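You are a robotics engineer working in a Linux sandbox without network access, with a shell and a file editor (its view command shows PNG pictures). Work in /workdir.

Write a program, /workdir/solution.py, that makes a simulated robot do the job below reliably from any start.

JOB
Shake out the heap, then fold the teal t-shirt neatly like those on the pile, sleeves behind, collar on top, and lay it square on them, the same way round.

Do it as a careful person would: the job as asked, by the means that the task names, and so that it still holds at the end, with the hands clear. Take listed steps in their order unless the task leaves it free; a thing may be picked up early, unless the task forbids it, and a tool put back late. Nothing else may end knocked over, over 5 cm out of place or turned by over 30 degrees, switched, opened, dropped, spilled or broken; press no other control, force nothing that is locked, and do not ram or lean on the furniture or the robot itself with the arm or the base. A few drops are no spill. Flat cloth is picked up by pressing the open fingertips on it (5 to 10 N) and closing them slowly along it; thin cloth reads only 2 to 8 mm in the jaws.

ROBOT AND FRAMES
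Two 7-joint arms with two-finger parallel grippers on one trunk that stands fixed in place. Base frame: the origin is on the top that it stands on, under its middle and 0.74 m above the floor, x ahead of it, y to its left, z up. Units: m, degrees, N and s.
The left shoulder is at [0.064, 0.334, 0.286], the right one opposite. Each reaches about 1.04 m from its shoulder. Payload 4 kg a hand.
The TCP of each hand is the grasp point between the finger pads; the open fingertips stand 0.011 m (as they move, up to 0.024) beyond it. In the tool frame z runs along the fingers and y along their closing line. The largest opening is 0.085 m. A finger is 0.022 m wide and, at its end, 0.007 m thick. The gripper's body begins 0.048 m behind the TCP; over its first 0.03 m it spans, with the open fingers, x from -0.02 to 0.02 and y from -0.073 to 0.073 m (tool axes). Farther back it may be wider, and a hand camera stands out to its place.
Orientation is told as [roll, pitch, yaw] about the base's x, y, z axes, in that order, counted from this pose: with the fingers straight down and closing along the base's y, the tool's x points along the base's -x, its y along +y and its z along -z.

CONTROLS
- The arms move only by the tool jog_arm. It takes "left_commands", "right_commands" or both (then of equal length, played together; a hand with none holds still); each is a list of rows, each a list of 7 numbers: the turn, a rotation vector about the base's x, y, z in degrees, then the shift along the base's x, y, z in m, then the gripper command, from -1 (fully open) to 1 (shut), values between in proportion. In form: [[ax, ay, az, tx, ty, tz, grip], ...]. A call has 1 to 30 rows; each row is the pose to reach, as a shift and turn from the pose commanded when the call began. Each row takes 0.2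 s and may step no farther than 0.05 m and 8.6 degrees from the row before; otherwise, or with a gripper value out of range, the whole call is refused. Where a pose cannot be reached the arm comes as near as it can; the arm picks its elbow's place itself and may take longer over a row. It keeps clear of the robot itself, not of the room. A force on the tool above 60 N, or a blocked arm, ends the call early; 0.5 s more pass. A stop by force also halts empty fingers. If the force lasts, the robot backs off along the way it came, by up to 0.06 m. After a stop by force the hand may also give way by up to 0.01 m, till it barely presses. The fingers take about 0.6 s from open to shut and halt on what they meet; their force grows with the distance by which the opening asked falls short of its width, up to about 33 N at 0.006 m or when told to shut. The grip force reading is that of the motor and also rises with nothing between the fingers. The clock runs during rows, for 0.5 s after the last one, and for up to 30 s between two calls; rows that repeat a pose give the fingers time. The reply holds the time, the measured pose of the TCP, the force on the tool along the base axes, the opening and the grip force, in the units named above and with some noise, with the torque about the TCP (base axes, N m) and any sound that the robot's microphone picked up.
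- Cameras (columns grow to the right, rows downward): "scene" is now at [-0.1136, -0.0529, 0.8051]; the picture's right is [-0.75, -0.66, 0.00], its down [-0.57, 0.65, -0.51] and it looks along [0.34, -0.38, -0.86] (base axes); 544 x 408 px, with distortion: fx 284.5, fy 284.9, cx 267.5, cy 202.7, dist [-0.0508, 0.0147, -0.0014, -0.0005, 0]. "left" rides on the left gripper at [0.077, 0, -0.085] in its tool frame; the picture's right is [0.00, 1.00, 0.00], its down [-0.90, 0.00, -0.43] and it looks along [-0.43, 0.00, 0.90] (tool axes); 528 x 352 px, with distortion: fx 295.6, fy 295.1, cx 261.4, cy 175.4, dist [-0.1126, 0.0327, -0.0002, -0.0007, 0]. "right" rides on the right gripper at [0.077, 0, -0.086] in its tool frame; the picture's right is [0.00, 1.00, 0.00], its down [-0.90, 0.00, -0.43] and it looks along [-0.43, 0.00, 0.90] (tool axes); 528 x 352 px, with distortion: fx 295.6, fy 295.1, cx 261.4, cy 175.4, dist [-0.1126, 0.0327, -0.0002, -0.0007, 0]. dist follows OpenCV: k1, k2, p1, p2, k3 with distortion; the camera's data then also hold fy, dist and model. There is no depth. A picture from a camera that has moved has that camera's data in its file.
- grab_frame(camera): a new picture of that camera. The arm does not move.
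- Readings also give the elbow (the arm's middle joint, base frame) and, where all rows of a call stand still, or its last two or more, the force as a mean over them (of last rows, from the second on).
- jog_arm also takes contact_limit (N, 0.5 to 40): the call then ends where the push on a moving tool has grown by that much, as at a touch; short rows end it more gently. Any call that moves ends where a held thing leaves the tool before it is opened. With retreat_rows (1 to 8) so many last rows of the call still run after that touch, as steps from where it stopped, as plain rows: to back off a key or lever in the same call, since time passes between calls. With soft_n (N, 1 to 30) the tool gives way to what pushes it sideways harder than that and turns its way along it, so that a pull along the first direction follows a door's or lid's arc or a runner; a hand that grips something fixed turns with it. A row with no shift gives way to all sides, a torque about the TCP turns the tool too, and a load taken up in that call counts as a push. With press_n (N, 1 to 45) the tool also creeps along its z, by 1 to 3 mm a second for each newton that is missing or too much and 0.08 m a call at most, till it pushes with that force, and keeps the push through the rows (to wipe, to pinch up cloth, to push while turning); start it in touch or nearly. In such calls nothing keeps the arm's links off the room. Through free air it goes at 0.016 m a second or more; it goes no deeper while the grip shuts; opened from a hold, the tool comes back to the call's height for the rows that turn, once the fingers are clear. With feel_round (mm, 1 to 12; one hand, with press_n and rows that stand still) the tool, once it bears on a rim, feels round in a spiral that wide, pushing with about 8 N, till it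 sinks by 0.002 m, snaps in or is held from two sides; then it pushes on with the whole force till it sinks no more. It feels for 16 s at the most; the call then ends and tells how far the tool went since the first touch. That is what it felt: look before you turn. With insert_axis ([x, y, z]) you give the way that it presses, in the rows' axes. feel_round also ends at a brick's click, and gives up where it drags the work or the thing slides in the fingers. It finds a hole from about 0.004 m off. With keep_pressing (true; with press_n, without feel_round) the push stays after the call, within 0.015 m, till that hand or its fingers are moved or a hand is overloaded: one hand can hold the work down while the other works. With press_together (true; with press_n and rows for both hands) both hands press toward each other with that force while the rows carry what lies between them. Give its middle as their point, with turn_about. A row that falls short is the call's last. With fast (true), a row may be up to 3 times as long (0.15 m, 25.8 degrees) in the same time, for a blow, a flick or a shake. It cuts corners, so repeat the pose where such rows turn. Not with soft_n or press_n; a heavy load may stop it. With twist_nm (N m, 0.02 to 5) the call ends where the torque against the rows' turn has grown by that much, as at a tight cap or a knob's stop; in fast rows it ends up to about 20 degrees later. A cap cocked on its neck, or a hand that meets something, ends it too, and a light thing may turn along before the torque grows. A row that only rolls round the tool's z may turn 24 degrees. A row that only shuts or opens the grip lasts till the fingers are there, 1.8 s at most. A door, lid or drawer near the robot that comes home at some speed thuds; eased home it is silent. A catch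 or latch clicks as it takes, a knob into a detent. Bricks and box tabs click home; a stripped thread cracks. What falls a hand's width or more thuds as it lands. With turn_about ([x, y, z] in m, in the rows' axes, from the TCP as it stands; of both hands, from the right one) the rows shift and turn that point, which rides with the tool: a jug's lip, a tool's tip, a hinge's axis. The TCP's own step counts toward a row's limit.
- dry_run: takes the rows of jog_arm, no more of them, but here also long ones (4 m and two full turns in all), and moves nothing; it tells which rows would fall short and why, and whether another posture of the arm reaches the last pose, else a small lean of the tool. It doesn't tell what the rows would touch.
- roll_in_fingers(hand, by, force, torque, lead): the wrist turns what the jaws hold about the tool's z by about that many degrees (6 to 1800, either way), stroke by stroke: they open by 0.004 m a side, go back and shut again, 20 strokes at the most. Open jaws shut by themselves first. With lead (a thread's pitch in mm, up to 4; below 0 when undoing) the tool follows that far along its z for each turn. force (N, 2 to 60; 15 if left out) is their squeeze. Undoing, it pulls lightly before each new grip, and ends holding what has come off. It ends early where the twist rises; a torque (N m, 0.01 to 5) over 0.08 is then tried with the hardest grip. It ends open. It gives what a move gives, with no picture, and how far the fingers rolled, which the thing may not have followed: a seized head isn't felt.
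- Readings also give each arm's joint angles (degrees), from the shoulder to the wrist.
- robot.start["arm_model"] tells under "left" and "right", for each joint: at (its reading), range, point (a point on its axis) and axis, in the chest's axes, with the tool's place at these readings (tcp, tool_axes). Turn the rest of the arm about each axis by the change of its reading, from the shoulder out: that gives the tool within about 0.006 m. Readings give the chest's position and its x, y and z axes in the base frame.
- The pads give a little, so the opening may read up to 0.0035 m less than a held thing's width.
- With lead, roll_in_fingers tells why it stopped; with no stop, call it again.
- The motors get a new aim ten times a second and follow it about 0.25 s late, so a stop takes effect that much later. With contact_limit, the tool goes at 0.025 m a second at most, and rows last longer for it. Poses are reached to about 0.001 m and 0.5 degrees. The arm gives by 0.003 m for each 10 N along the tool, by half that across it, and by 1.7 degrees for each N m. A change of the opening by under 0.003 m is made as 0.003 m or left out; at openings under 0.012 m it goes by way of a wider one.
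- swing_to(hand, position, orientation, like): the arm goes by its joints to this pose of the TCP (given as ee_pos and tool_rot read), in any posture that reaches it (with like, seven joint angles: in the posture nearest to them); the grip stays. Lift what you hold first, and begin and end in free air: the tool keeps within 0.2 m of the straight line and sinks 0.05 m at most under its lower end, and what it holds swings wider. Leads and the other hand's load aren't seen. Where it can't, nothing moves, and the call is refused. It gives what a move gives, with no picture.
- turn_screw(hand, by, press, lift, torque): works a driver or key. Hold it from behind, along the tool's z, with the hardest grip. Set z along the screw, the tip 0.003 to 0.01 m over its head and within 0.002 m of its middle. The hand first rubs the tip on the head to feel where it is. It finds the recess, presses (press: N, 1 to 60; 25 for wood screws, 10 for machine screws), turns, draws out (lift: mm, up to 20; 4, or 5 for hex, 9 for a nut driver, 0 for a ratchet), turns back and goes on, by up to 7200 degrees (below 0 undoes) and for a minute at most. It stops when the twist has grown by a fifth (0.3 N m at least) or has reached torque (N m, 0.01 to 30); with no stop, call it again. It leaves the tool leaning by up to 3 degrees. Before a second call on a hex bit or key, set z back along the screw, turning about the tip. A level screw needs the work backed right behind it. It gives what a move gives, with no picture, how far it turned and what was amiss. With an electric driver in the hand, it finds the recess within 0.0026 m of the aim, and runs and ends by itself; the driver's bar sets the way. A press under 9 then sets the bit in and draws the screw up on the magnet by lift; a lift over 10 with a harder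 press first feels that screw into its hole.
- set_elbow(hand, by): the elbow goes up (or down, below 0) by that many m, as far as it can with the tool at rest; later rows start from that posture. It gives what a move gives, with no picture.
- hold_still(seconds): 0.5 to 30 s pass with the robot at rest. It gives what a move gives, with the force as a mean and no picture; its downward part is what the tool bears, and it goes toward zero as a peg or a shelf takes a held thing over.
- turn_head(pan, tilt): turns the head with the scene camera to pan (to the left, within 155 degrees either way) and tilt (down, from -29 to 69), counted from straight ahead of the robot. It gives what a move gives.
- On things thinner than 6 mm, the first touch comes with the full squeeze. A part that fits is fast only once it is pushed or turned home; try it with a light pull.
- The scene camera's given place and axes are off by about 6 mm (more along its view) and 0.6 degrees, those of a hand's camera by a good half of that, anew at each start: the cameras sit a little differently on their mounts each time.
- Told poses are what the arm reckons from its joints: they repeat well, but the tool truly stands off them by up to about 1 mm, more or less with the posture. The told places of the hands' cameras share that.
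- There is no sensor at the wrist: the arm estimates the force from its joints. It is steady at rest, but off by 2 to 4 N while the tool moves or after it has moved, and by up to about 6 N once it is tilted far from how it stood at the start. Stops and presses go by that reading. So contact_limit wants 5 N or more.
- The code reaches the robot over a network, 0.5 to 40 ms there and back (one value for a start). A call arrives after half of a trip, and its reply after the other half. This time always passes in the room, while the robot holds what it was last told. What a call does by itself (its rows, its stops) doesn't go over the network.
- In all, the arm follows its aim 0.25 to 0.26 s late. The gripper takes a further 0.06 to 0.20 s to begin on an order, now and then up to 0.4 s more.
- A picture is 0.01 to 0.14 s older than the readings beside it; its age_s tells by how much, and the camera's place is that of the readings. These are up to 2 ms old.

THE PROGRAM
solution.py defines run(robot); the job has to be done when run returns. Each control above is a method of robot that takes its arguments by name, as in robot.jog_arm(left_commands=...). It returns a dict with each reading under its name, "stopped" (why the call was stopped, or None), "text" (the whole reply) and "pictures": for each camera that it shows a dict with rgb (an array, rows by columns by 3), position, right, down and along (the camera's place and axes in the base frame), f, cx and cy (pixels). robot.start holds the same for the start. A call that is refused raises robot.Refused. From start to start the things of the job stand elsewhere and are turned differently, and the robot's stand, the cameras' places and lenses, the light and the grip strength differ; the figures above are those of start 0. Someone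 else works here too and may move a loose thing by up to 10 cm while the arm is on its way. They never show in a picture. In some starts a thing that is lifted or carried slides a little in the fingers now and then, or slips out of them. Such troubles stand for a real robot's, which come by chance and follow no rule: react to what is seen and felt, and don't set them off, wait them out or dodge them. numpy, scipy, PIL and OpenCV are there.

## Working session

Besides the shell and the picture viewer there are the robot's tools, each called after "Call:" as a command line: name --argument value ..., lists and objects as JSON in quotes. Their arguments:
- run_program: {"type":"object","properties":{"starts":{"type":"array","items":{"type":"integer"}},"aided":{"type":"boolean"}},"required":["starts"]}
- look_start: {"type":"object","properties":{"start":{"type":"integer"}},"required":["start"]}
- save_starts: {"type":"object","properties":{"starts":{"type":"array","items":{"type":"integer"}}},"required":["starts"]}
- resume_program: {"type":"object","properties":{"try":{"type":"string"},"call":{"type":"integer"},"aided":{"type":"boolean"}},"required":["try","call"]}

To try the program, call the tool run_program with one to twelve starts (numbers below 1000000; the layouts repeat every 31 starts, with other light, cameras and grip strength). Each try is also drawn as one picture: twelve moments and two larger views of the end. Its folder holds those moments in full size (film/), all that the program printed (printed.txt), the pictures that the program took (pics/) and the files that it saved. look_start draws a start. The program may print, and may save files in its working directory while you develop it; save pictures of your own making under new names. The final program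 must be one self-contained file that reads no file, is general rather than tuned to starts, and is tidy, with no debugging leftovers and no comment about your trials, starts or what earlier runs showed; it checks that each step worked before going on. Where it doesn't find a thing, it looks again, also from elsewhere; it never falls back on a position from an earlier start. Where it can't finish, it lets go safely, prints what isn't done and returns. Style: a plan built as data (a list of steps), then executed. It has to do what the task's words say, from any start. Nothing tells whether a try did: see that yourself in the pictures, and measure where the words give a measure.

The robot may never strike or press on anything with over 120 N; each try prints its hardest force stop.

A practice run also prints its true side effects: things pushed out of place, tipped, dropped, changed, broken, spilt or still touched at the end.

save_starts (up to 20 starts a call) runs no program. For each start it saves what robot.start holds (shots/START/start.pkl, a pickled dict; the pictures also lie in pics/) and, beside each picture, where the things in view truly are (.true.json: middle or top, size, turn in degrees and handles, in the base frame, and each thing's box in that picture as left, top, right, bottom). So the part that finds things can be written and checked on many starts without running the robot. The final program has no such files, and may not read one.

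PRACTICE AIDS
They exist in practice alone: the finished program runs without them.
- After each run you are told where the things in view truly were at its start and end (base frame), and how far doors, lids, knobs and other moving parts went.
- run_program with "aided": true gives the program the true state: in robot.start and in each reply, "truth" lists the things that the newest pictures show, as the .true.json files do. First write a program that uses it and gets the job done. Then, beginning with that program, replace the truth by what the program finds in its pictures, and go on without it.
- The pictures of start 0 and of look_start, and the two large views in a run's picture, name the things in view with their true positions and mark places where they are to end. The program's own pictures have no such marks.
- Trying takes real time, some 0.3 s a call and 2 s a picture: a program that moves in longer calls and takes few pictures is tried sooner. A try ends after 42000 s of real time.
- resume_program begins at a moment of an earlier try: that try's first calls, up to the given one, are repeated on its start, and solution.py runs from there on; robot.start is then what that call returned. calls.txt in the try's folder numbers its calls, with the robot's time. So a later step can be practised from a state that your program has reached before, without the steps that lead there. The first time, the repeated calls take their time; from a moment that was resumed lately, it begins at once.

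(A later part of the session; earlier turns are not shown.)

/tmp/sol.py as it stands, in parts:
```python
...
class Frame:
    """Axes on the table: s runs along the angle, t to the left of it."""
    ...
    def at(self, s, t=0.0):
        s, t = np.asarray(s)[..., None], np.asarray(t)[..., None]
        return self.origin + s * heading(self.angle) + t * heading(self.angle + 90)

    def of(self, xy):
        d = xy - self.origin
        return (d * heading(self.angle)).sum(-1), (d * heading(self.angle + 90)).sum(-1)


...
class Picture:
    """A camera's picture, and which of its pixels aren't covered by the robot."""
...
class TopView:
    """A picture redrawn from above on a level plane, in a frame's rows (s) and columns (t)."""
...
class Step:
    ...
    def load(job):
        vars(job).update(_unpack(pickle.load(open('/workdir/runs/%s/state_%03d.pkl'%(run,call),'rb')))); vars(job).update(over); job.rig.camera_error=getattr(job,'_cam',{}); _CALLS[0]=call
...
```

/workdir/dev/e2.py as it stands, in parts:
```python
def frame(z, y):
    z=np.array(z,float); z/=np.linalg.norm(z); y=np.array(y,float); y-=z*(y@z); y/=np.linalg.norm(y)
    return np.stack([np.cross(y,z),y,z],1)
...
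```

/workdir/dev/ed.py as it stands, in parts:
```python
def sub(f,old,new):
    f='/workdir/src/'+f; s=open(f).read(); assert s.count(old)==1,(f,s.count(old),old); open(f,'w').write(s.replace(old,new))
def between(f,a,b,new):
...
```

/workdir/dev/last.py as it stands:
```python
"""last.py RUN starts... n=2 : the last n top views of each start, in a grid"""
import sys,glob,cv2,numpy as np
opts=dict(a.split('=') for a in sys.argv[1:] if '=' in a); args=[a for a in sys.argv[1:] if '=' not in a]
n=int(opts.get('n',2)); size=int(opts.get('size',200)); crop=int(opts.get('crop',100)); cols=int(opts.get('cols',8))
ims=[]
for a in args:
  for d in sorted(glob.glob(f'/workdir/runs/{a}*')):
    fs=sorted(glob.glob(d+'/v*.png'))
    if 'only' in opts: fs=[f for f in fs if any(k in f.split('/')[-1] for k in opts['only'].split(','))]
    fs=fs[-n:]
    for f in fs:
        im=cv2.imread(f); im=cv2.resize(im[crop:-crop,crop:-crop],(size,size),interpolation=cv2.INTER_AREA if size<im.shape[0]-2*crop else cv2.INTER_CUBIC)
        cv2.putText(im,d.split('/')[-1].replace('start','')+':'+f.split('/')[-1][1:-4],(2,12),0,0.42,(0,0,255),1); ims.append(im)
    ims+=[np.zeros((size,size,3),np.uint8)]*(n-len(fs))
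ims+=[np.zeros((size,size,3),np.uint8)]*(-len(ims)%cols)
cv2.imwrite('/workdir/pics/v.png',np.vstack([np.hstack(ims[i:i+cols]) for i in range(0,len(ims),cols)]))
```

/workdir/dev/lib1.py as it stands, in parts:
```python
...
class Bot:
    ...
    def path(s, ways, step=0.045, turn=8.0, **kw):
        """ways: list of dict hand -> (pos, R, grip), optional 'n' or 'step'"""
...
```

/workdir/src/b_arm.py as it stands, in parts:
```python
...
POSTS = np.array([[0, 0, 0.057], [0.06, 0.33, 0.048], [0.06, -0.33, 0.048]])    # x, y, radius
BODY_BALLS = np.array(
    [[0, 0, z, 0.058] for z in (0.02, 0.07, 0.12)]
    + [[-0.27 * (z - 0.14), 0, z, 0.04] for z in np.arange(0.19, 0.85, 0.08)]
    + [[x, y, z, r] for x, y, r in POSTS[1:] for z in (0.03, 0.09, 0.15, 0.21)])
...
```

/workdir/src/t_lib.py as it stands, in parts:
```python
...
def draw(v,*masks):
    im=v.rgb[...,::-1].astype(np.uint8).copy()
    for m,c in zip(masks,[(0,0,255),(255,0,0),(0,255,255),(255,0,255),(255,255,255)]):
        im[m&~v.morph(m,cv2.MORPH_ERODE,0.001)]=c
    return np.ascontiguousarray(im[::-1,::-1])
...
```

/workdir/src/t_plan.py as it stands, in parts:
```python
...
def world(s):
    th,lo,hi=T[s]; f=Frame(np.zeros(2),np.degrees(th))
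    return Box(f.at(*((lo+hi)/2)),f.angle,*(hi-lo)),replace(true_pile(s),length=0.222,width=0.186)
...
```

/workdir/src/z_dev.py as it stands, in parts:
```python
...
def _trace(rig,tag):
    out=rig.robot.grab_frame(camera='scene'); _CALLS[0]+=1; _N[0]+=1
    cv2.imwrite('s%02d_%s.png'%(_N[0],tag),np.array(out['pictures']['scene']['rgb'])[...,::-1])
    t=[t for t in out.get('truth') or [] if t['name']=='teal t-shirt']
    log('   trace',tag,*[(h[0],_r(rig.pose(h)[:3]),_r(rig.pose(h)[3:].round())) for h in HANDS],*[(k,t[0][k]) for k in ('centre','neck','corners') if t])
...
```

```bash
cd /workdir; python3 dev/last.py 024 n=2 only=size,check size=300 crop=105 cols=6; python3 dev/carry.py 024 | cut -c1-260; grep -H "TROUBLE\|cameras {\|shifted\|REFUSED" runs/024*/log.txt | cut -c10-200
```

```text
== 024_start251
  after  hem [[57, 23], [58, 11]] neck [106, -16] corners [[118, -62], [98, 57], [-110, 82], [-101, -82]] top 0.043 0.25
   RESULT 0.006, 0.018, 0.004, 3.0, 0.154
== 024_start253
  box 0.221 0.174 pinch [[-91, 58], [-90, -62]] [('0.0067', '19'), ('0.0055', '38')] 
  before hem [[79, -5], [71, -17]] neck [110, -13] corners [[-108, -84], [102, -76], [94, 71], [-103, 77]] top 0.042
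  after  hem [[86, 40], [80, -54]] neck [101, 0] corners [[79, -105], [62, 108], [-110, 68], [-112, -86]] top 0.04 0.28
   RESULT 0.019, -0.018, -0.006, 4.0, 0.211
== 024_start256
  box 0.214 0.164 pinch [[-88, 58], [-87, -61]] [('0.0076', '12'), ('0.0072', '24')] 
  before hem [[83, 11], [79, -5]] neck [99, -24] corners [[-101, -81], [99, -79], [97, 67], [-102, 79]] top 0.042
  after  hem [[85, 8], [99, -30]] neck [103, -13] corners [[90, -95], [89, 90], [-101, 83], [-106, -78]] top 0.033 0.26
   RESULT 0.004, -0.006, -0.011, -3.0, 0.175
== 024_start258
  box 0.207 0.163 pinch [[-83, 63], [-83, -54]] [('0.0081', '13'), ('0.0073', '38')] 
  before hem [[81, 14], [76, 10]] neck [102, -12] corners [[-97, -71], [103, -82], [85, 84], [-101, 82]] top 0.048
  after  hem [[73, 28], [64, -22]] neck [89, -25] corners [[84, 83], [-104, 70], [-118, -77], [80, -108]] top 0.039 0.25
   RESULT 0.014, -0.012, -0.02, -5.0, 0.167
== 024_start261
  box 0.222 0.175 pinch [[-91, 59], [-91, -60]] [('0.0075', '14'), ('0.0072', '27')] 
  before hem [[89, 2], [79, -13]] neck [106, -4] corners [[-101, -83], [98, -78], [95, 85], [-101, 74]] top 0.043
  after  hem [[79, 24], [66, -48]] neck [95, -21] corners [[71, 97], [-106, 64], [-114, -92], [79, -99]] top 0.04 0.26
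   RESULT 0.016, -0.022, -0.01, -3.0, 0.216
== 024_start264
  after  hem [[27, -2], [50, 2]] neck [78, -4] corners [[66, 70], [-94, 87], [-97, -91], [74, -79]] top 0.047 0.24
   RESULT 0.009, -0.011, -0.016, -1.0, 0.235
== 024_start267
  box 0.215 0.177 pinch [[-88, 66], [-88, -54]] [('0.0088', '13'), ('0.0085', '17')] 
  before hem [[79, 12], [70, -16]] neck [100, 14] corners [[103, 82], [-96, 89], [-107, -76], [110, -65]] top 0.052
  after  hem [[89, 49], [77, -47]] neck [101, 3] corners [[97, 105], [-100, 76], [-99, -87], [97, -104]] top 0.033 0.27
   RESULT 0.011, 0.006, -0.0, 1.0, 0.123
== 024_start268
  box 0.212 0.174 pinch [[-86, 60], [-86, -60]] [('0.0066', '38'), ('0.0077', '21')] 
  before hem [[88, 14], [55, -9]] neck [102, -6] corners [[81, 77], [-101, 87], [-99, -86], [90, -78]] top 0.042
  after  hem [[92, 20], [66, -12]] neck [92, -7] corners [[79, -96], [92, 81], [-108, 87], [-102, -85]] top 0.045 0.25
   RESULT 0.006, -0.014, 0.002, -1.0, 0.224
== 024_start270
  box 0.208 0.175 pinch [[-85, 59], [-84, -53]] [('0.0065', '39'), ('0.0077', '20')] 
  before hem [[76, 1], [78, -9]] neck [99, -24] corners [[93, -91], [80, 80], [-106, 77], [-95, -75]] top 0.049
  after  hem [[79, 35], [86, -37]] neck [91, -16] corners [[86, -99], [69, 101], [-104, 69], [-104, -77]] top 0.043 0.25
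   RESULT 0.015, -0.011, -0.018, -3.0, 0.203
== 024_start274
  after  hem [[68, 131], [62, -1]] neck [90, -15] corners [[97, -82], [67, 141], [-87, 118], [-99, -90]] top 0.058 0.3
   RESULT 0.029, 0.017, -0.004, -2.0, 0.255
== 024_start277
  box 0.221 0.158 pinch [[-91, 60], [-91, -60]] [('0.0072', '30'), ('0.0069', '14')] 
  before hem [[77, 16], [68, 7]] neck [104, -10] corners [[103, 77], [-102, 79], [-112, -72], [102, -66]] top 0.042
  after  hem [[84, 26], [90, -37]] neck [95, -4] corners [[98, -99], [95, 90], [-99, 82], [-108, -71]] top 0.035 0.26
   RESULT 0.009, 0.003, -0.006, -1.0, 0.119
start251/log.txt:  39.5    37    shifted [0.004, -0.002] 0.906
start251/log.txt:  65.0    56    shifted [0.002, 0.003] 0.876
start251/log.txt:  65.0    56    cameras {'left': [-0.002, 0.002], 'right': [-0.002, -0.0]}
start253/log.txt:  39.9    39    shifted [-0.013, -0.011] 0.935
start253/log.txt:  65.2    58    shifted [-0.003, -0.004] 0.857
start253/log.txt:  65.2    58    cameras {'left': [0.003, -0.008], 'right': [0.002, -0.002]}
start256/log.txt:  41.2    39    shifted [0.01, -0.002] 0.956
start256/log.txt:  66.4    57    shifted [0.005, 0.0] 0.933
start256/log.txt:  66.4    57    cameras {'left': [-0.005, 0.002], 'right': [-0.002, 0.0]}
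start258/log.txt:  40.7    36    shifted [0.004, 0.003] 0.942
start258/log.txt:  65.3    54    shifted [0.009, -0.01] 0.792
start258/log.txt:  65.3    54    cameras {'left': [-0.0, 0.003], 'right': [0.001, -0.007]}
start261/log.txt:  40.6    38    shifted [-0.014, -0.005] 0.944
start261/log.txt:  65.2    56    shifted [-0.006, -0.004] 0.922
start261/log.txt:  65.2    56    cameras {'left': [0.005, -0.006], 'right': [0.003, -0.003]}
start262/log.txt:  39.6    38    shifted [-0.004, -0.001] 0.839
start262/log.txt:  64.0    56    shifted [0.01, 0.006] 0.948
start262/log.txt:  64.0    56    cameras {'left': [0.002, -0.001], 'right': [-0.005, -0.004]}
start262/log.txt: 398.2  2829 TROUBLE I can't make out a folded shirt -> find l w0.0851 g0 z0.247 F[0.9, 0.2, -0.2] r w0.0300 g0 z0.270 F[-3.1, -0.1, -0.2]
start262/log.txt: 415.1  2843 TROUBLE I can't make out a folded shirt -> find l w0.0851 g0 z0.335 F[-0.5, 2.4, -0.1] r w0.0348 g0 z0.270 F[-2.0, -2.1, 0.1]
start262/log.txt: 417.4  2845 TROUBLE I can't make out a folded shirt -> find l w0.0851 g0 z0.335 F[-0.7, 2.4, -0.1] r w0.0348 g0 z0.270 F[-1.9, -2.1, 0.2]
start262/log.txt: 419.7  2848 TROUBLE I can't make out a folded shirt -> find l w0.0851 g0 z0.335 F[-0.6, 2.3, -0.1] r w0.0348 g0 z0.270 F[-2.0, -2.0, 0.1]
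start262/log.txt: 422.1  2851 TROUBLE I can't make out a folded shirt -> find l w0.0851 g0 z0.335 F[-0.6, 2.4, -0.1] r w0.0348 g0 z0.270 F[-2.0, -2.1, 0.1]
start262/log.txt: 424.4  2854 TROUBLE I can't make out a folded shirt -> find l w0.0851 g0 z0.335 F[-0.6, 2.3, -0.1] r w0.0348 g0 z0.270 F[-1.9, -2.1, 0.2]
start262/log.txt: 426.7  2856 TROUBLE I can't make out a folded shirt -> find l w0.0851 g0 z0.335 F[-0.6, 2.5, -0.2] r w0.0348 g0 z0.270 F[-1.9, -2.1, 0.1]
start262/log.txt: 429.0  2859 TROUBLE I can't make out a folded shirt -> find l w0.0851 g0 z0.335 F[-0.6, 2.4, -0.1] r w0.0348 g0 z0.270 F[-1.9, -2.1, 0.1]
start262/log.txt: 431.4  2862 TROUBLE I can't make out a folded shirt -> find l w0.0851 g0 z0.335 F[-0.6, 2.4, 0.0] r w0.0348 g0 z0.270 F[-1.9, -2.2, 0.1]
start262/log.txt: 433.7  2865 TROUBLE I can't make out a folded shirt -> find l w0.0851 g0 z0.335 F[-0.6, 2.3, -0.1] r w0.0348 g0 z0.270 F[-1.9, -2.2, 0.1]
start262/log.txt: 436.0  2868 TROUBLE I can't make out a folded shirt -> find l w0.0851 g0 z0.335 F[-0.6, 2.4, 0.0] r w0.0348 g0 z0.270 F[-1.9, -2.2, 0.1]
start262/log.txt: 438.4  2870 TROUBLE I can't make out a folded shirt -> find l w0.0851 g0 z0.335 F[-0.5, 2.3, -0.1] r w0.0348 g0 z0.270 F[-1.9, -2.2, 0.0]
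start262/log.txt: 440.7  2873 TROUBLE I can't make out a folded shirt -> find l w0.0851 g0 z0.335 F[-0.6, 2.4, -0.1] r w0.0348 g0 z0.270 F[-1.8, -2.2, 0.0]
start264/log.txt:  42.0    40    shifted [0.005, -0.013] 0.83
start264/log.txt:  68.6    60    shifted [0.008, -0.006] 0.921
start264/log.txt:  68.6    60    cameras {'left': [-0.007, -0.002], 'right': [-0.005, -0.001]}
start267/log.txt:  39.3    38    shifted [-0.004, 0.003] 0.877
start267/log.txt:  64.7    58    shifted [0.009, -0.001] 0.886
start267/log.txt:  64.7    58    cameras {'left': [0.002, -0.001], 'right': [-0.004, -0.003]}
start268/log.txt:  40.9    36    shifted [-0.006, -0.016] 0.946
start268/log.txt:  66.7    55    shifted [0.002, -0.001] 0.944
start268/log.txt:  66.7    55    cameras {'left': [-0.001, -0.009], 'right': [-0.0, -0.001]}
start270/log.txt:  39.5    39    shifted [0.003, 0.0] 0.944
start270/log.txt:  65.3    59    shifted [0.005, 0.009] 0.936
start270/log.txt:  65.3    59    cameras {'left': [-0.001, 0.001], 'right': [-0.005, 0.001]}
start274/log.txt:  39.7    39    shifted [0.009, -0.002] 0.885
start274/log.txt:  64.1    58    shifted [-0.004, -0.006] 0.907
start274/log.txt:  64.1    58    cameras {'left': [-0.004, -0.003], 'right': [0.002, -0.004]}
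start274/log.txt: 333.1  3088 TROUBLE something sticks out -> unfold l w0.0223 g0 z0.270 F[-0.7, 0.8, 0.1] r w0.0853 g0 z0.248 F[-0.4, 1.5, -1.6]
start274/log.txt: 419.1  3939 TROUBLE the shirt slipped out as it was drawn taut -> shake l w0.0003 g0 z0.433 F[-0.7, 2.4, -0.8] r w0.0041 g34 z0.435 F[-0.9, 0.7, -1.5]
start274/log.txt: 537.2  4751 TROUBLE the shirt doesn't lie flat -> shake l w0.0853 g0 z0.462 F[-0.1, 1.6, 0.3] r w0.0220 g0 z0.270 F[-1.2, 0.5, 0.3]
start277/log.txt:  38.2    38    shifted [-0.004, 0.004] 0.859
start277/log.txt:  63.2    57    shifted [-0.009, 0.011] 0.923
start277/log.txt:  63.2    57    cameras {'left': [0.003, -0.001], 'right': [0.007, 0.0]}
```

View /workdir/pics/v.png

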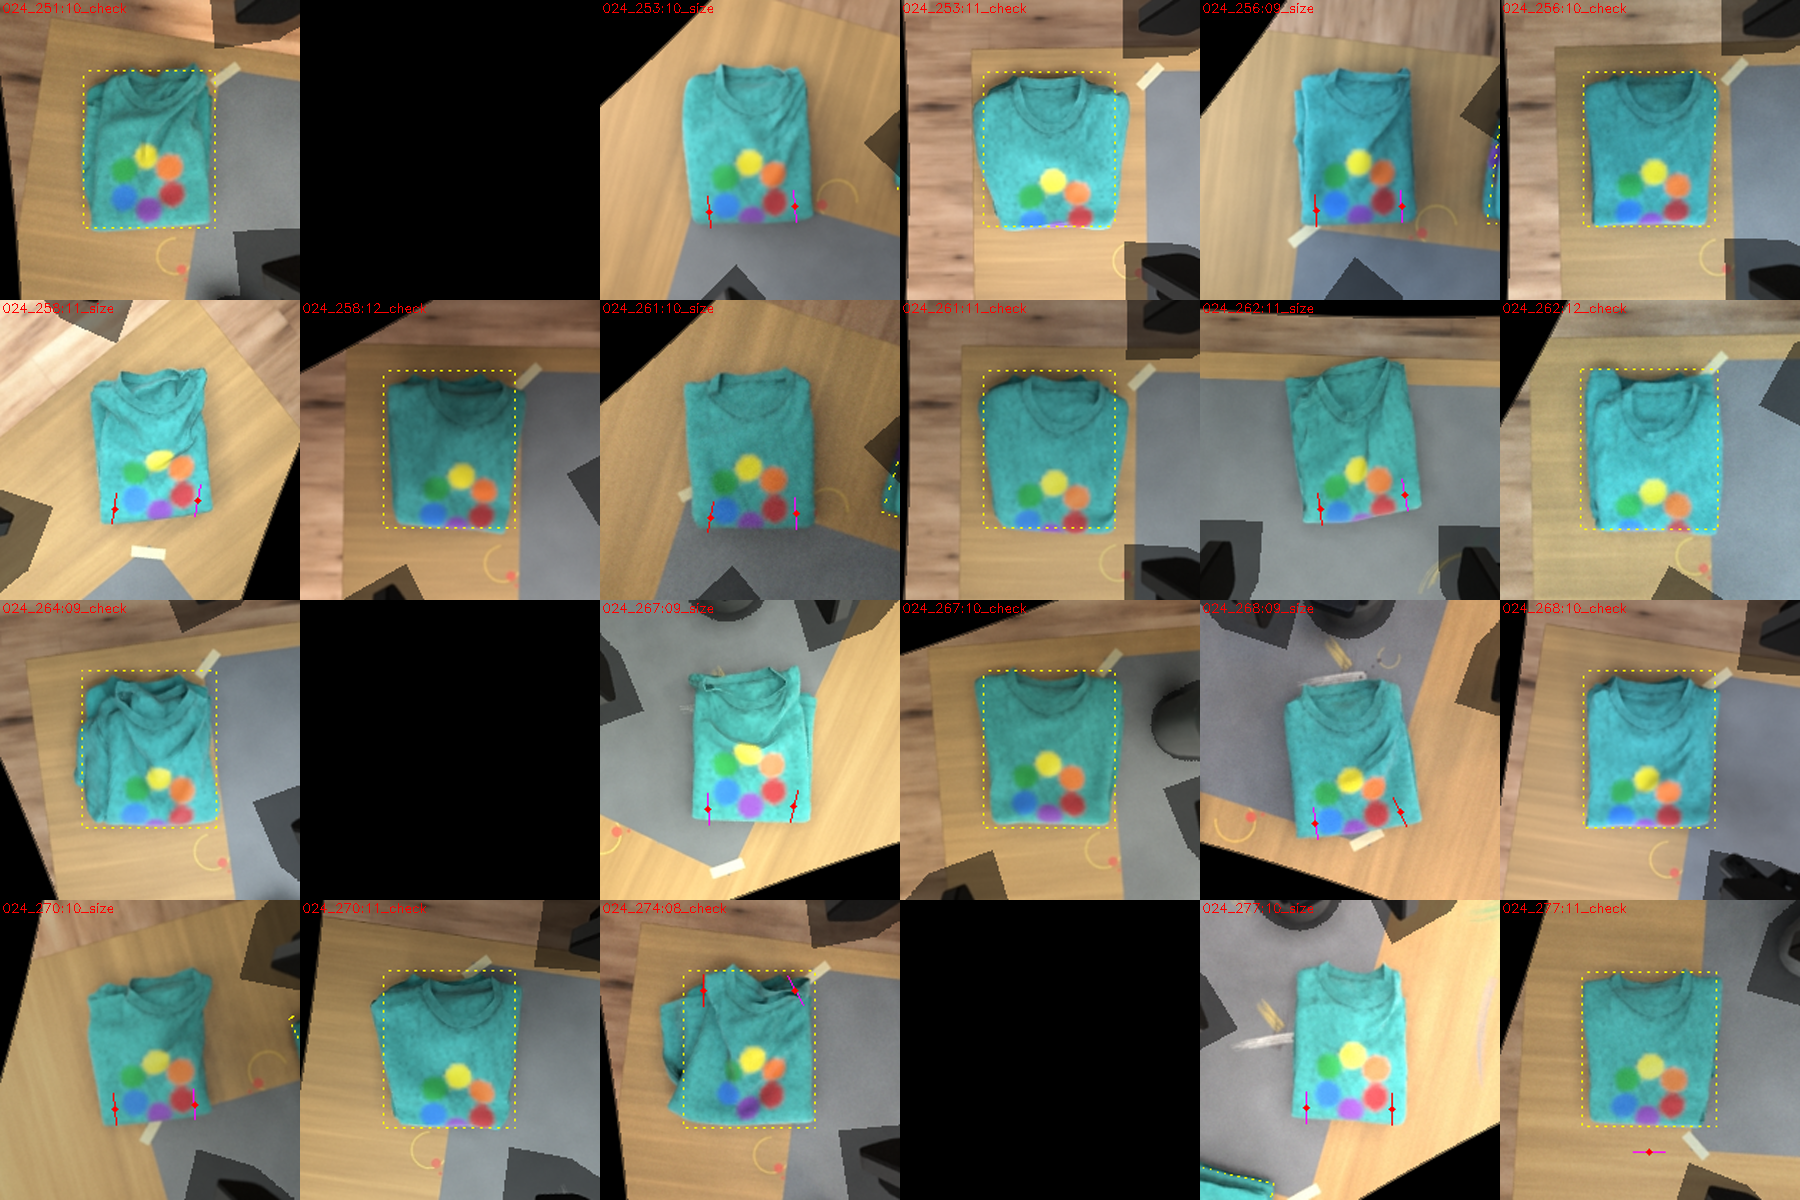

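```bash
cd /workdir/src
cat > /tmp/g.py <<'P'
import sys; sys.path.insert(0,'/workdir/src')
from t_plan import *
ims=[]
for s in (1,2,3,4,6,11,16,18,21,26,5,14):
    table,pile=world(s); d=load(s)['pictures']['scene']
    v=TopView(Picture(d,BODY_BALLS[:1,:3],[0],False),Frame(np.array([0.15,0]),0.0),0.0,half=0.75,cell=0.0033)
    im=draw(v)
    def px(xy): return tuple(int(round((v.ticks[-1]-c)/v.cell)) for c in v.frame.of(xy)[::-1])
    for b in (table,pile):
        cv2.polylines(im,[np.array([px(b.at(i*b.length/2,j*b.width/2)) for i,j in ((1,1),(1,-1),(-1,-1),(-1,1))])],True,(0,0,255),1)
    for x,y,r in POSTS: cv2.circle(im,px(np.array([x,y])),int(r/v.cell),(255,0,0),2)
    cv2.putText(im,str(s),(5,20),0,0.7,(0,0,255),2); ims.append(im)
cv2.imwrite('/workdir/pics/v.png',np.vstack([np.hstack(ims[i:i+4]) for i in (0,4,8)]))
P
python3 /tmp/g.py
```

```text
(no output)
```

View /workdir/pics/v.png

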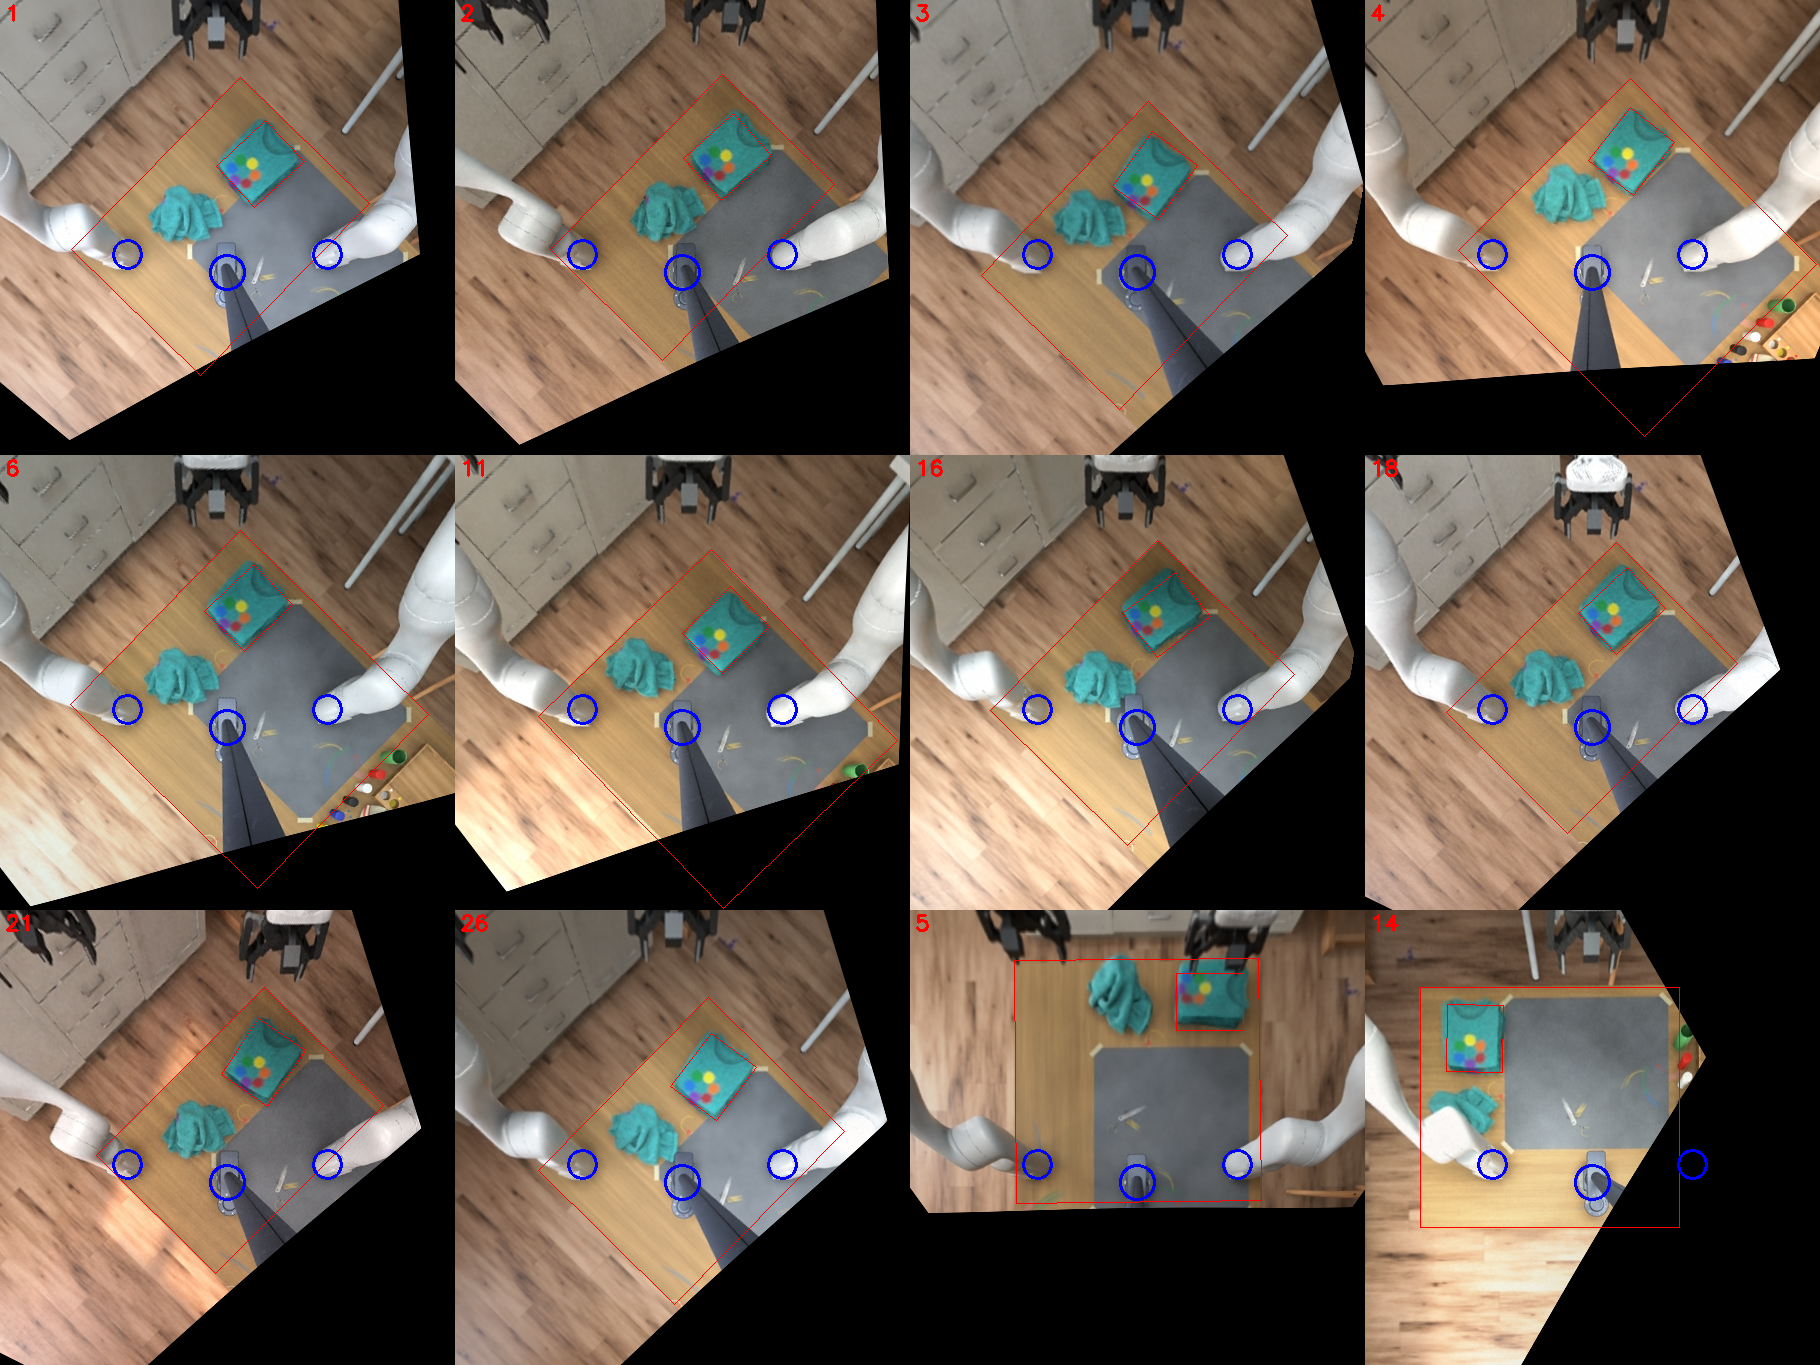

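```bash
cd /workdir; cat dev/last.py | head -30; for s in 251 264 274; do ls runs/024_start$s/v*.png | xargs -n1 basename | tr '\n' ' '; echo; grep "STEP\|outline\|truth\|route\|pinched\|taut" runs/024_start$s/log.txt | sed -n '/STEP spread/,/STEP check/p' | cut -c14-210 | head -40; done
```

```text
"""last.py RUN starts... n=2 : the last n top views of each start, in a grid"""
import sys,glob,cv2,numpy as np
opts=dict(a.split('=') for a in sys.argv[1:] if '=' in a); args=[a for a in sys.argv[1:] if '=' not in a]
n=int(opts.get('n',2)); size=int(opts.get('size',200)); crop=int(opts.get('crop',100)); cols=int(opts.get('cols',8))
ims=[]
for a in args:
  for d in sorted(glob.glob(f'/workdir/runs/{a}*')):
    fs=sorted(glob.glob(d+'/v*.png'))
    if 'only' in opts: fs=[f for f in fs if any(k in f.split('/')[-1] for k in opts['only'].split(','))]
    fs=fs[-n:]
    for f in fs:
        im=cv2.imread(f); im=cv2.resize(im[crop:-crop,crop:-crop],(size,size),interpolation=cv2.INTER_AREA if size<im.shape[0]-2*crop else cv2.INTER_CUBIC)
        cv2.putText(im,d.split('/')[-1].replace('start','')+':'+f.split('/')[-1][1:-4],(2,12),0,0.42,(0,0,255),1); ims.append(im)
    ims+=[np.zeros((size,size,3),np.uint8)]*(n-len(fs))
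ims+=[np.zeros((size,size,3),np.uint8)]*(-len(ims)%cols)
cv2.imwrite('/workdir/pics/v.png',np.vstack([np.hstack(ims[i:i+cols]) for i in range(0,len(ims),cols)]))
v01_find.png v02_find.png v03_shake.png v04_spread.png v05_measure.png v06_measure.png v07_leftside.png v08_leftside.png v09_rightside.png v10_check.png 
STEP spread after call 51
   truth own [[0.257, 0.187, 0.002], [0.523, 0.026, -0.013], [0.427, -0.224, 0.002], [0.143, -0.027, 0.015]] neck [0.336, -0.018, 0.047] top 0.069 open 0.58
   route 15.2 l at [0.275, 0.148] yaw 419 lean 0/26 r at [0.479, 0.023] yaw 419 lean 0/27
   pinched l w0.0023 g41 z0.026 F[2.0, 0.9, 6.1] r w0.0033 g40 z0.027 F[-0.4, -1.3, 4.8]
   taut 0.29 l w0.0023 g40 z0.472 F[-1.6, -1.5, -0.9] r w0.0033 g40 z0.472 F[2.1, 2.2, 1.9]
STEP measure after call 69
   truth own [[0.435, -0.106, 0.056], [0.411, -0.142, 0.059], [0.125, -0.021, 0.036], [0.297, 0.209, 0.008]] neck [0.108, 0.103, 0.002] top 0.074 open 0.65
   truth own [[0.435, -0.106, 0.056], [0.411, -0.142, 0.059], [0.125, -0.021, 0.036], [0.297, 0.209, 0.008]] neck [0.108, 0.103, 0.002] top 0.074 open 0.65
   outline s -0.0 0.416 0.03:-112/104 0.06:-115/156 0.12:-126/202 0.18:-131/189 0.24:-126/132 0.30:nan/107 0.36:nan/nan 0.40:nan/nan
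STEP left side after call 76
   route 0.5 l at [0.303, 0.174] yaw -35 lean 0/29
   pinched l w0.0043 g20 z0.026 F[0.3, 2.1, 11.4] r w0.0851 g0 z0.270 F[1.3, -0.8, 1.8]
   truth own [[0.422, -0.116, 0.054], [0.411, -0.142, 0.059], [0.12, -0.028, 0.035], [0.155, 0.03, 0.037]] neck [0.102, 0.099, 0.002] top 0.078 open 0.52
   truth own [[0.422, -0.116, 0.054], [0.411, -0.142, 0.059], [0.12, -0.028, 0.035], [0.155, 0.03, 0.037]] neck [0.102, 0.099, 0.002] top 0.078 open 0.52
   outline s -0.001 0.416 0.03:-116/68 0.06:-118/69 0.12:-130/78 0.18:-132/nan 0.24:-125/nan 0.30:nan/nan 0.36:nan/nan 0.40:nan/nan
STEP right side after call 89
   route 0.2 r at [0.144, -0.051] yaw -35 lean 0/35
   pinched l w0.0851 g0 z0.270 F[0.7, -0.1, -0.8] r w0.0040 g40 z0.030 F[-1.9, -0.8, 7.8]
   truth own [[0.422, -0.116, 0.053], [0.413, -0.117, 0.063], [0.211, 0.116, 0.023], [0.156, 0.03, 0.03]] neck [0.103, 0.101, 0.002] top 0.078 open 0.43
   outline s -0.005 0.419 0.03:-71/69 0.06:-65/71 0.12:-56/81 0.18:nan/nan 0.24:nan/nan 0.30:nan/nan 0.36:nan/nan 0.40:-83/nan
STEP trim after call 99
   outline s -0.005 0.419 0.03:-71/69 0.06:-65/71 0.12:-56/81 0.18:nan/nan 0.24:nan/nan 0.30:nan/nan 0.36:nan/nan 0.40:-83/nan
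STEP half after call 99
   outline s 0.0 0.424 0.03:-80/61 0.06:-75/63 0.12:-64/73 0.18:nan/nan 0.24:nan/nan 0.30:nan/nan 0.36:nan/nan 0.40:nan/nan
   route 72.4 l at [0.158, 0.147] yaw 39 lean 30/35 r at [0.082, 0.054] yaw 54 lean 6/11
   pinched l w0.0036 g40 z0.029 F[2.0, 1.1, 8.6] r w0.0026 g40 z0.029 F[0.4, -1.5, 8.2]
STEP check after call 109
v01_find.png v02_find.png v03_shake.png v04_spread.png v05_measure.png v06_leftside.png v07_rightside.png v08_trim.png v09_check.png 
STEP spread after call 47
   truth own [[0.103, -0.068, 0.002], [0.281, -0.331, 0.005], [0.513, -0.231, -0.023], [0.329, 0.075, 0.009]] neck [0.315, -0.125, 0.044] top 0.065 open 0.6
   route 13.1 l at [0.137, -0.085] yaw 394 lean 0/25 r at [0.279, -0.295] yaw 394 lean 12/38
   pinched l w0.0032 g29 z0.026 F[-2.0, 0.8, 3.1] r w0.0032 g29 z0.028 F[0.3, -1.1, 12.4]
   taut 0.297 l w0.0032 g29 z0.448 F[-5.7, -1.1, 0.1] r w0.0032 g29 z0.447 F[4.2, 4.1, -0.7]
STEP measure after call 66
   truth own [[0.393, -0.089, 0.055], [0.392, -0.131, 0.089], [0.083, -0.071, 0.005], [0.406, 0.12, -0.082]] neck [0.215, 0.142, 0.002] top 0.095 open 0.66
   outline s 0.0 0.333 0.03:-115/95 0.06:-163/133 0.12:-231/141 0.18:-194/153 0.24:-130/138 0.30:nan/125 0.36:nan/nan 0.40:nan/nan
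STEP left side after call 69
   route 0.4 l at [0.355, 0.097] yaw -56 lean 0/35
   pinched l w0.0051 g4 z0.026 F[-1.6, 0.2, 11.4] r w0.0851 g0 z0.270 F[-0.1, 0.3, 0.6]
   truth own [[0.376, -0.115, 0.068], [0.394, -0.132, 0.088], [0.083, -0.071, 0.005], [0.372, 0.104, 0.006]] neck [0.212, 0.142, 0.002] top 0.096 open 0.53
   outline s 0.0 0.291 0.03:-114/50 0.06:-162/57 0.12:-228/102 0.18:-192/nan 0.24:-132/nan 0.30:nan/nan 0.36:nan/nan 0.40:nan/nan
STEP right side after call 79
   route 0.2 l at [0.11, -0.066] yaw -56 lean 6/35
   pinched l w0.0032 g29 z0.026 F[-0.3, 0.8, 10.9] r w0.0851 g0 z0.270 F[-0.2, 0.2, 0.5]
   truth own [[0.376, -0.114, 0.066], [0.398, -0.13, 0.085], [0.312, 0.1, 0.026], [0.407, 0.105, 0.006]] neck [0.212, 0.142, 0.002] top 0.095 open 0.41
   outline s 0.0 0.178 0.03:-78/80 0.06:-82/97 0.12:-84/125 0.18:-88/nan 0.24:nan/nan 0.30:nan/nan 0.36:nan/nan 0.40:nan/nan
STEP trim after call 88
   route 0.1 r at [0.372, 0.079] yaw 124 lean 0/35
   pinched l w0.0221 g0 z0.270 F[-0.3, -0.3, -0.8] r w0.0051 g5 z0.026 F[0.4, -0.1, 8.0]
   truth own [[0.376, -0.108, 0.064], [0.398, -0.122, 0.084], [0.295, 0.09, 0.026], [0.356, 0.065, 0.016]] neck [0.204, 0.141, 0.002] top 0.094 open 0.39
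   outline s -0.006 0.177 0.03:-90/66 0.06:-93/73 0.12:-97/89 0.18:-101/nan 0.24:nan/nan 0.30:nan/nan 0.36:nan/nan 0.40:nan/nan
STEP half after call 98
   outline s -0.0 0.182 0.03:-82/62 0.06:-85/78 0.12:-92/94 0.18:-97/72 0.24:nan/nan 0.30:nan/nan 0.36:nan/nan 0.40:nan/nan
   route 8.2 l at [0.277, 0.148] yaw 35 lean 12/12 r at [0.155, 0.093] yaw 35 lean 18/22
   pinched l w0.0040 g29 z0.027 F[-0.6, -1.5, 6.9] r w0.0035 g29 z0.029 F[-0.2, 0.1, 7.5]
STEP check after call 108
v01_find.png v02_find.png v03_shake.png v04_spread.png v05_measure.png v06_leftside.png v07_rightside.png v08_check.png v09_unfold.png v10_shake.png v11_spread.png v12_measure.png v13_spread.png v14_measure.png 
STEP spread after call 48
   truth own [[0.298, 0.144, 0.002], [0.555, -0.042, 0.002], [0.443, -0.275, 0.004], [0.154, -0.051, 0.014]] neck [0.369, -0.063, 0.047] top 0.077 open 0.56
   route 9.0 l at [0.312, 0.107] yaw 414 lean 0/26 r at [0.516, -0.039] yaw 414 lean 0/27
   pinched l w0.0029 g34 z0.026 F[-0.7, 2.8, 7.1] r w0.0035 g7 z0.027 F[-1.5, 1.3, 3.0]
   taut 0.297 l w0.0029 g34 z0.473 F[-1.9, -1.5, 0.2] r w0.0035 g8 z0.473 F[1.3, 4.3, -0.5]
STEP measure after call 67
   truth own [[0.524, -0.103, 0.002], [0.419, -0.187, 0.056], [0.086, -0.113, 0.001], [0.355, 0.113, 0.006]] neck [0.149, 0.08, 0.003] top 0.077 open 0.74
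   outline s -0.0 0.435 0.03:-117/97 0.06:-163/151 0.12:-202/187 0.18:-165/182 0.24:-134/125 0.30:-119/115 0.36:nan/125 0.40:nan/125
STEP left side after call 70
   route 0.0 l at [0.344, 0.126] yaw -42 lean 0/35
   pinched l w0.0032 g34 z0.028 F[-0.1, 3.2, 3.6] r w0.0215 g0 z0.219 F[-0.3, -0.4, -1.2]
   truth own [[0.507, -0.061, 0.002], [0.419, -0.187, 0.056], [0.086, -0.113, 0.001], [0.248, 0.024, 0.017]] neck [0.146, 0.079, 0.002] top 0.077 open 0.61
   outline s 0.004 0.423 0.03:-114/78 0.06:-160/76 0.12:-199/80 0.18:-162/nan 0.24:-129/nan 0.30:nan/106 0.36:nan/128 0.40:nan/nan
STEP right side after call 80
   route 0.0 l at [0.122, -0.122] yaw -42 lean 0/35
   pinched l w0.0035 g34 z0.028 F[0.5, 1.4, 10.4] r w0.0853 g0 z0.270 F[-0.9, 0.8, 0.2]
   truth own [[0.507, -0.061, 0.002], [0.425, -0.167, 0.058], [0.205, 0.051, 0.036], [0.267, 0.051, 0.015]] neck [0.159, 0.093, 0.002] top 0.075 open 0.49
   outline s -0.002 0.425 0.03:-67/93 0.06:-69/92 0.12:-69/93 0.18:nan/97 0.24:nan/nan 0.30:nan/109 0.36:nan/129 0.40:nan/nan
STEP trim after call 91
   outline s -0.002 0.425 0.03:-67/93 0.06:-69/92 0.12:-69/93 0.18:nan/97 0.24:nan/nan 0.30:nan/109 0.36:nan/129 0.40:nan/nan
STEP half after call 91
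   outline s 0.0 0.427 0.03:-81/79 0.06:-81/79 0.12:-80/84 0.18:nan/88 0.24:nan/nan 0.30:nan/105 0.36:nan/128 0.40:nan/nan
   route 11.8 l at [0.219, 0.128] yaw 46 lean 24/35 r at [0.123, 0.036] yaw 46 lean 0/12
   pinched l w0.0035 g34 z0.029 F[-0.8, -0.2, 8.1] r w0.0032 g15 z0.028 F[0.7, -0.3, 6.8]
STEP check after call 101
STEP spread after call 159
   truth own [[0.521, -0.081, 0.002], [0.323, 0.046, 0.001], [0.194, -0.101, 0.052], [0.417, -0.21, 0.001]] neck [0.259, -0.155, 0.033] top 0.068 open 0.49
   route 17.0 l at [0.484, -0.08] yaw 234 lean 6/26 r at [0.338, 0.028] yaw 254 lean 18/35
   pinched l w0.0020 g34 z0.065 F[1.5, 1.4, 5.8] r w0.0032 g34 z0.061 F[-3.0, 3.2, 0.3]
   taut 0.232 l w0.0020 g34 z0.447 F[-4.0, -3.0, -0.2] r w0.0032 g34 z0.450 F[3.0, 9.3, -1.4]
STEP measure after call 179
   truth own [[0.396, -0.067, 0.077], [0.334, -0.171, 0.072], [0.13, -0.166, 0.011], [0.317, 0.146, 0.013]] neck [0.118, -0.017, 0.01] top 0.086 open 0.56
STEP shake after call 184
   route 4.8 l at [0.317, 0.125] yaw 237 lean 0/24 r at [0.138, -0.156] yaw 57 lean 18/22
   pinched l w0.0041 g34 z0.027 F[1.0, 1.1, 0.6] r w0.0029 g34 z0.029 F[0.1, -2.1, 8.0]
   taut 0.474 l w0.0041 g34 z0.434 F[2.7, 0.0, -1.0] r w0.0029 g34 z0.432 F[-3.5, 3.6, -1.9]
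STEP spread after call 197
   truth own [[0.307, 0.089, 0.002], [0.558, -0.065, 0.002], [0.426, -0.293, -0.032], [0.137, -0.057, 0.012]] neck [0.288, -0.19, 0.022] top 0.072 open 0.57
   route 9.0 l at [0.327, 0.061] yaw 416 lean 0/26 r at [0.518, -0.066] yaw 416 lean 0/27
   pinched l w0.0049 g10 z0.028 F[0.3, 1.8, 2.3] r w0.0041 g12 z0.026 F[-4.1, 1.6, 6.3]
```

```bash
cd /workdir; cat > dev/steps.py <<'P'
"""steps.py 'runglob ...' [steps] [size] [crop]: one row per run, last view of each step (first pass)"""
import sys,glob,os,cv2,numpy as np
runs=[d for g in sys.argv[1].split() for d in sorted(glob.glob('/workdir/runs/'+g))]
steps=(sys.argv[2] if len(sys.argv)>2 else 'measure,leftside,rightside,trim,check').split(',')
size=int(sys.argv[3]) if len(sys.argv)>3 else 380; crop=int(sys.argv[4]) if len(sys.argv)>4 else 150
rows=[]
for d in runs:
    fs=sorted(glob.glob(d+'/v*.png')); end=[i for i,f in enumerate(fs) if 'check' in f]; fs=fs[:end[0]+1] if end else fs; row=[]
    for st in steps:
        f=[f for f in fs if st in os.path.basename(f)]
        if not f: row.append(np.zeros((size,size,3),np.uint8)); continue
        im=cv2.imread(f[-1]); c=len(im)//2; k=100 if st in('check','size') else crop; im=cv2.resize(im[c-k:c+k,c-k:c+k],(size,size),interpolation=cv2.INTER_CUBIC)
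        cv2.putText(im,os.path.basename(d).replace('start','')+' '+os.path.basename(f[-1])[1:-4],(2,14),0,0.45,(0,0,255),1); row.append(im)
    rows.append(np.hstack(row))
cv2.imwrite('/workdir/pics/v.png',np.vstack(rows))
P
python3 dev/steps.py '024_start251 024_start264 024_start274 021_start161' spread,measure,leftside,rightside,check
```

```text
(no output)
```

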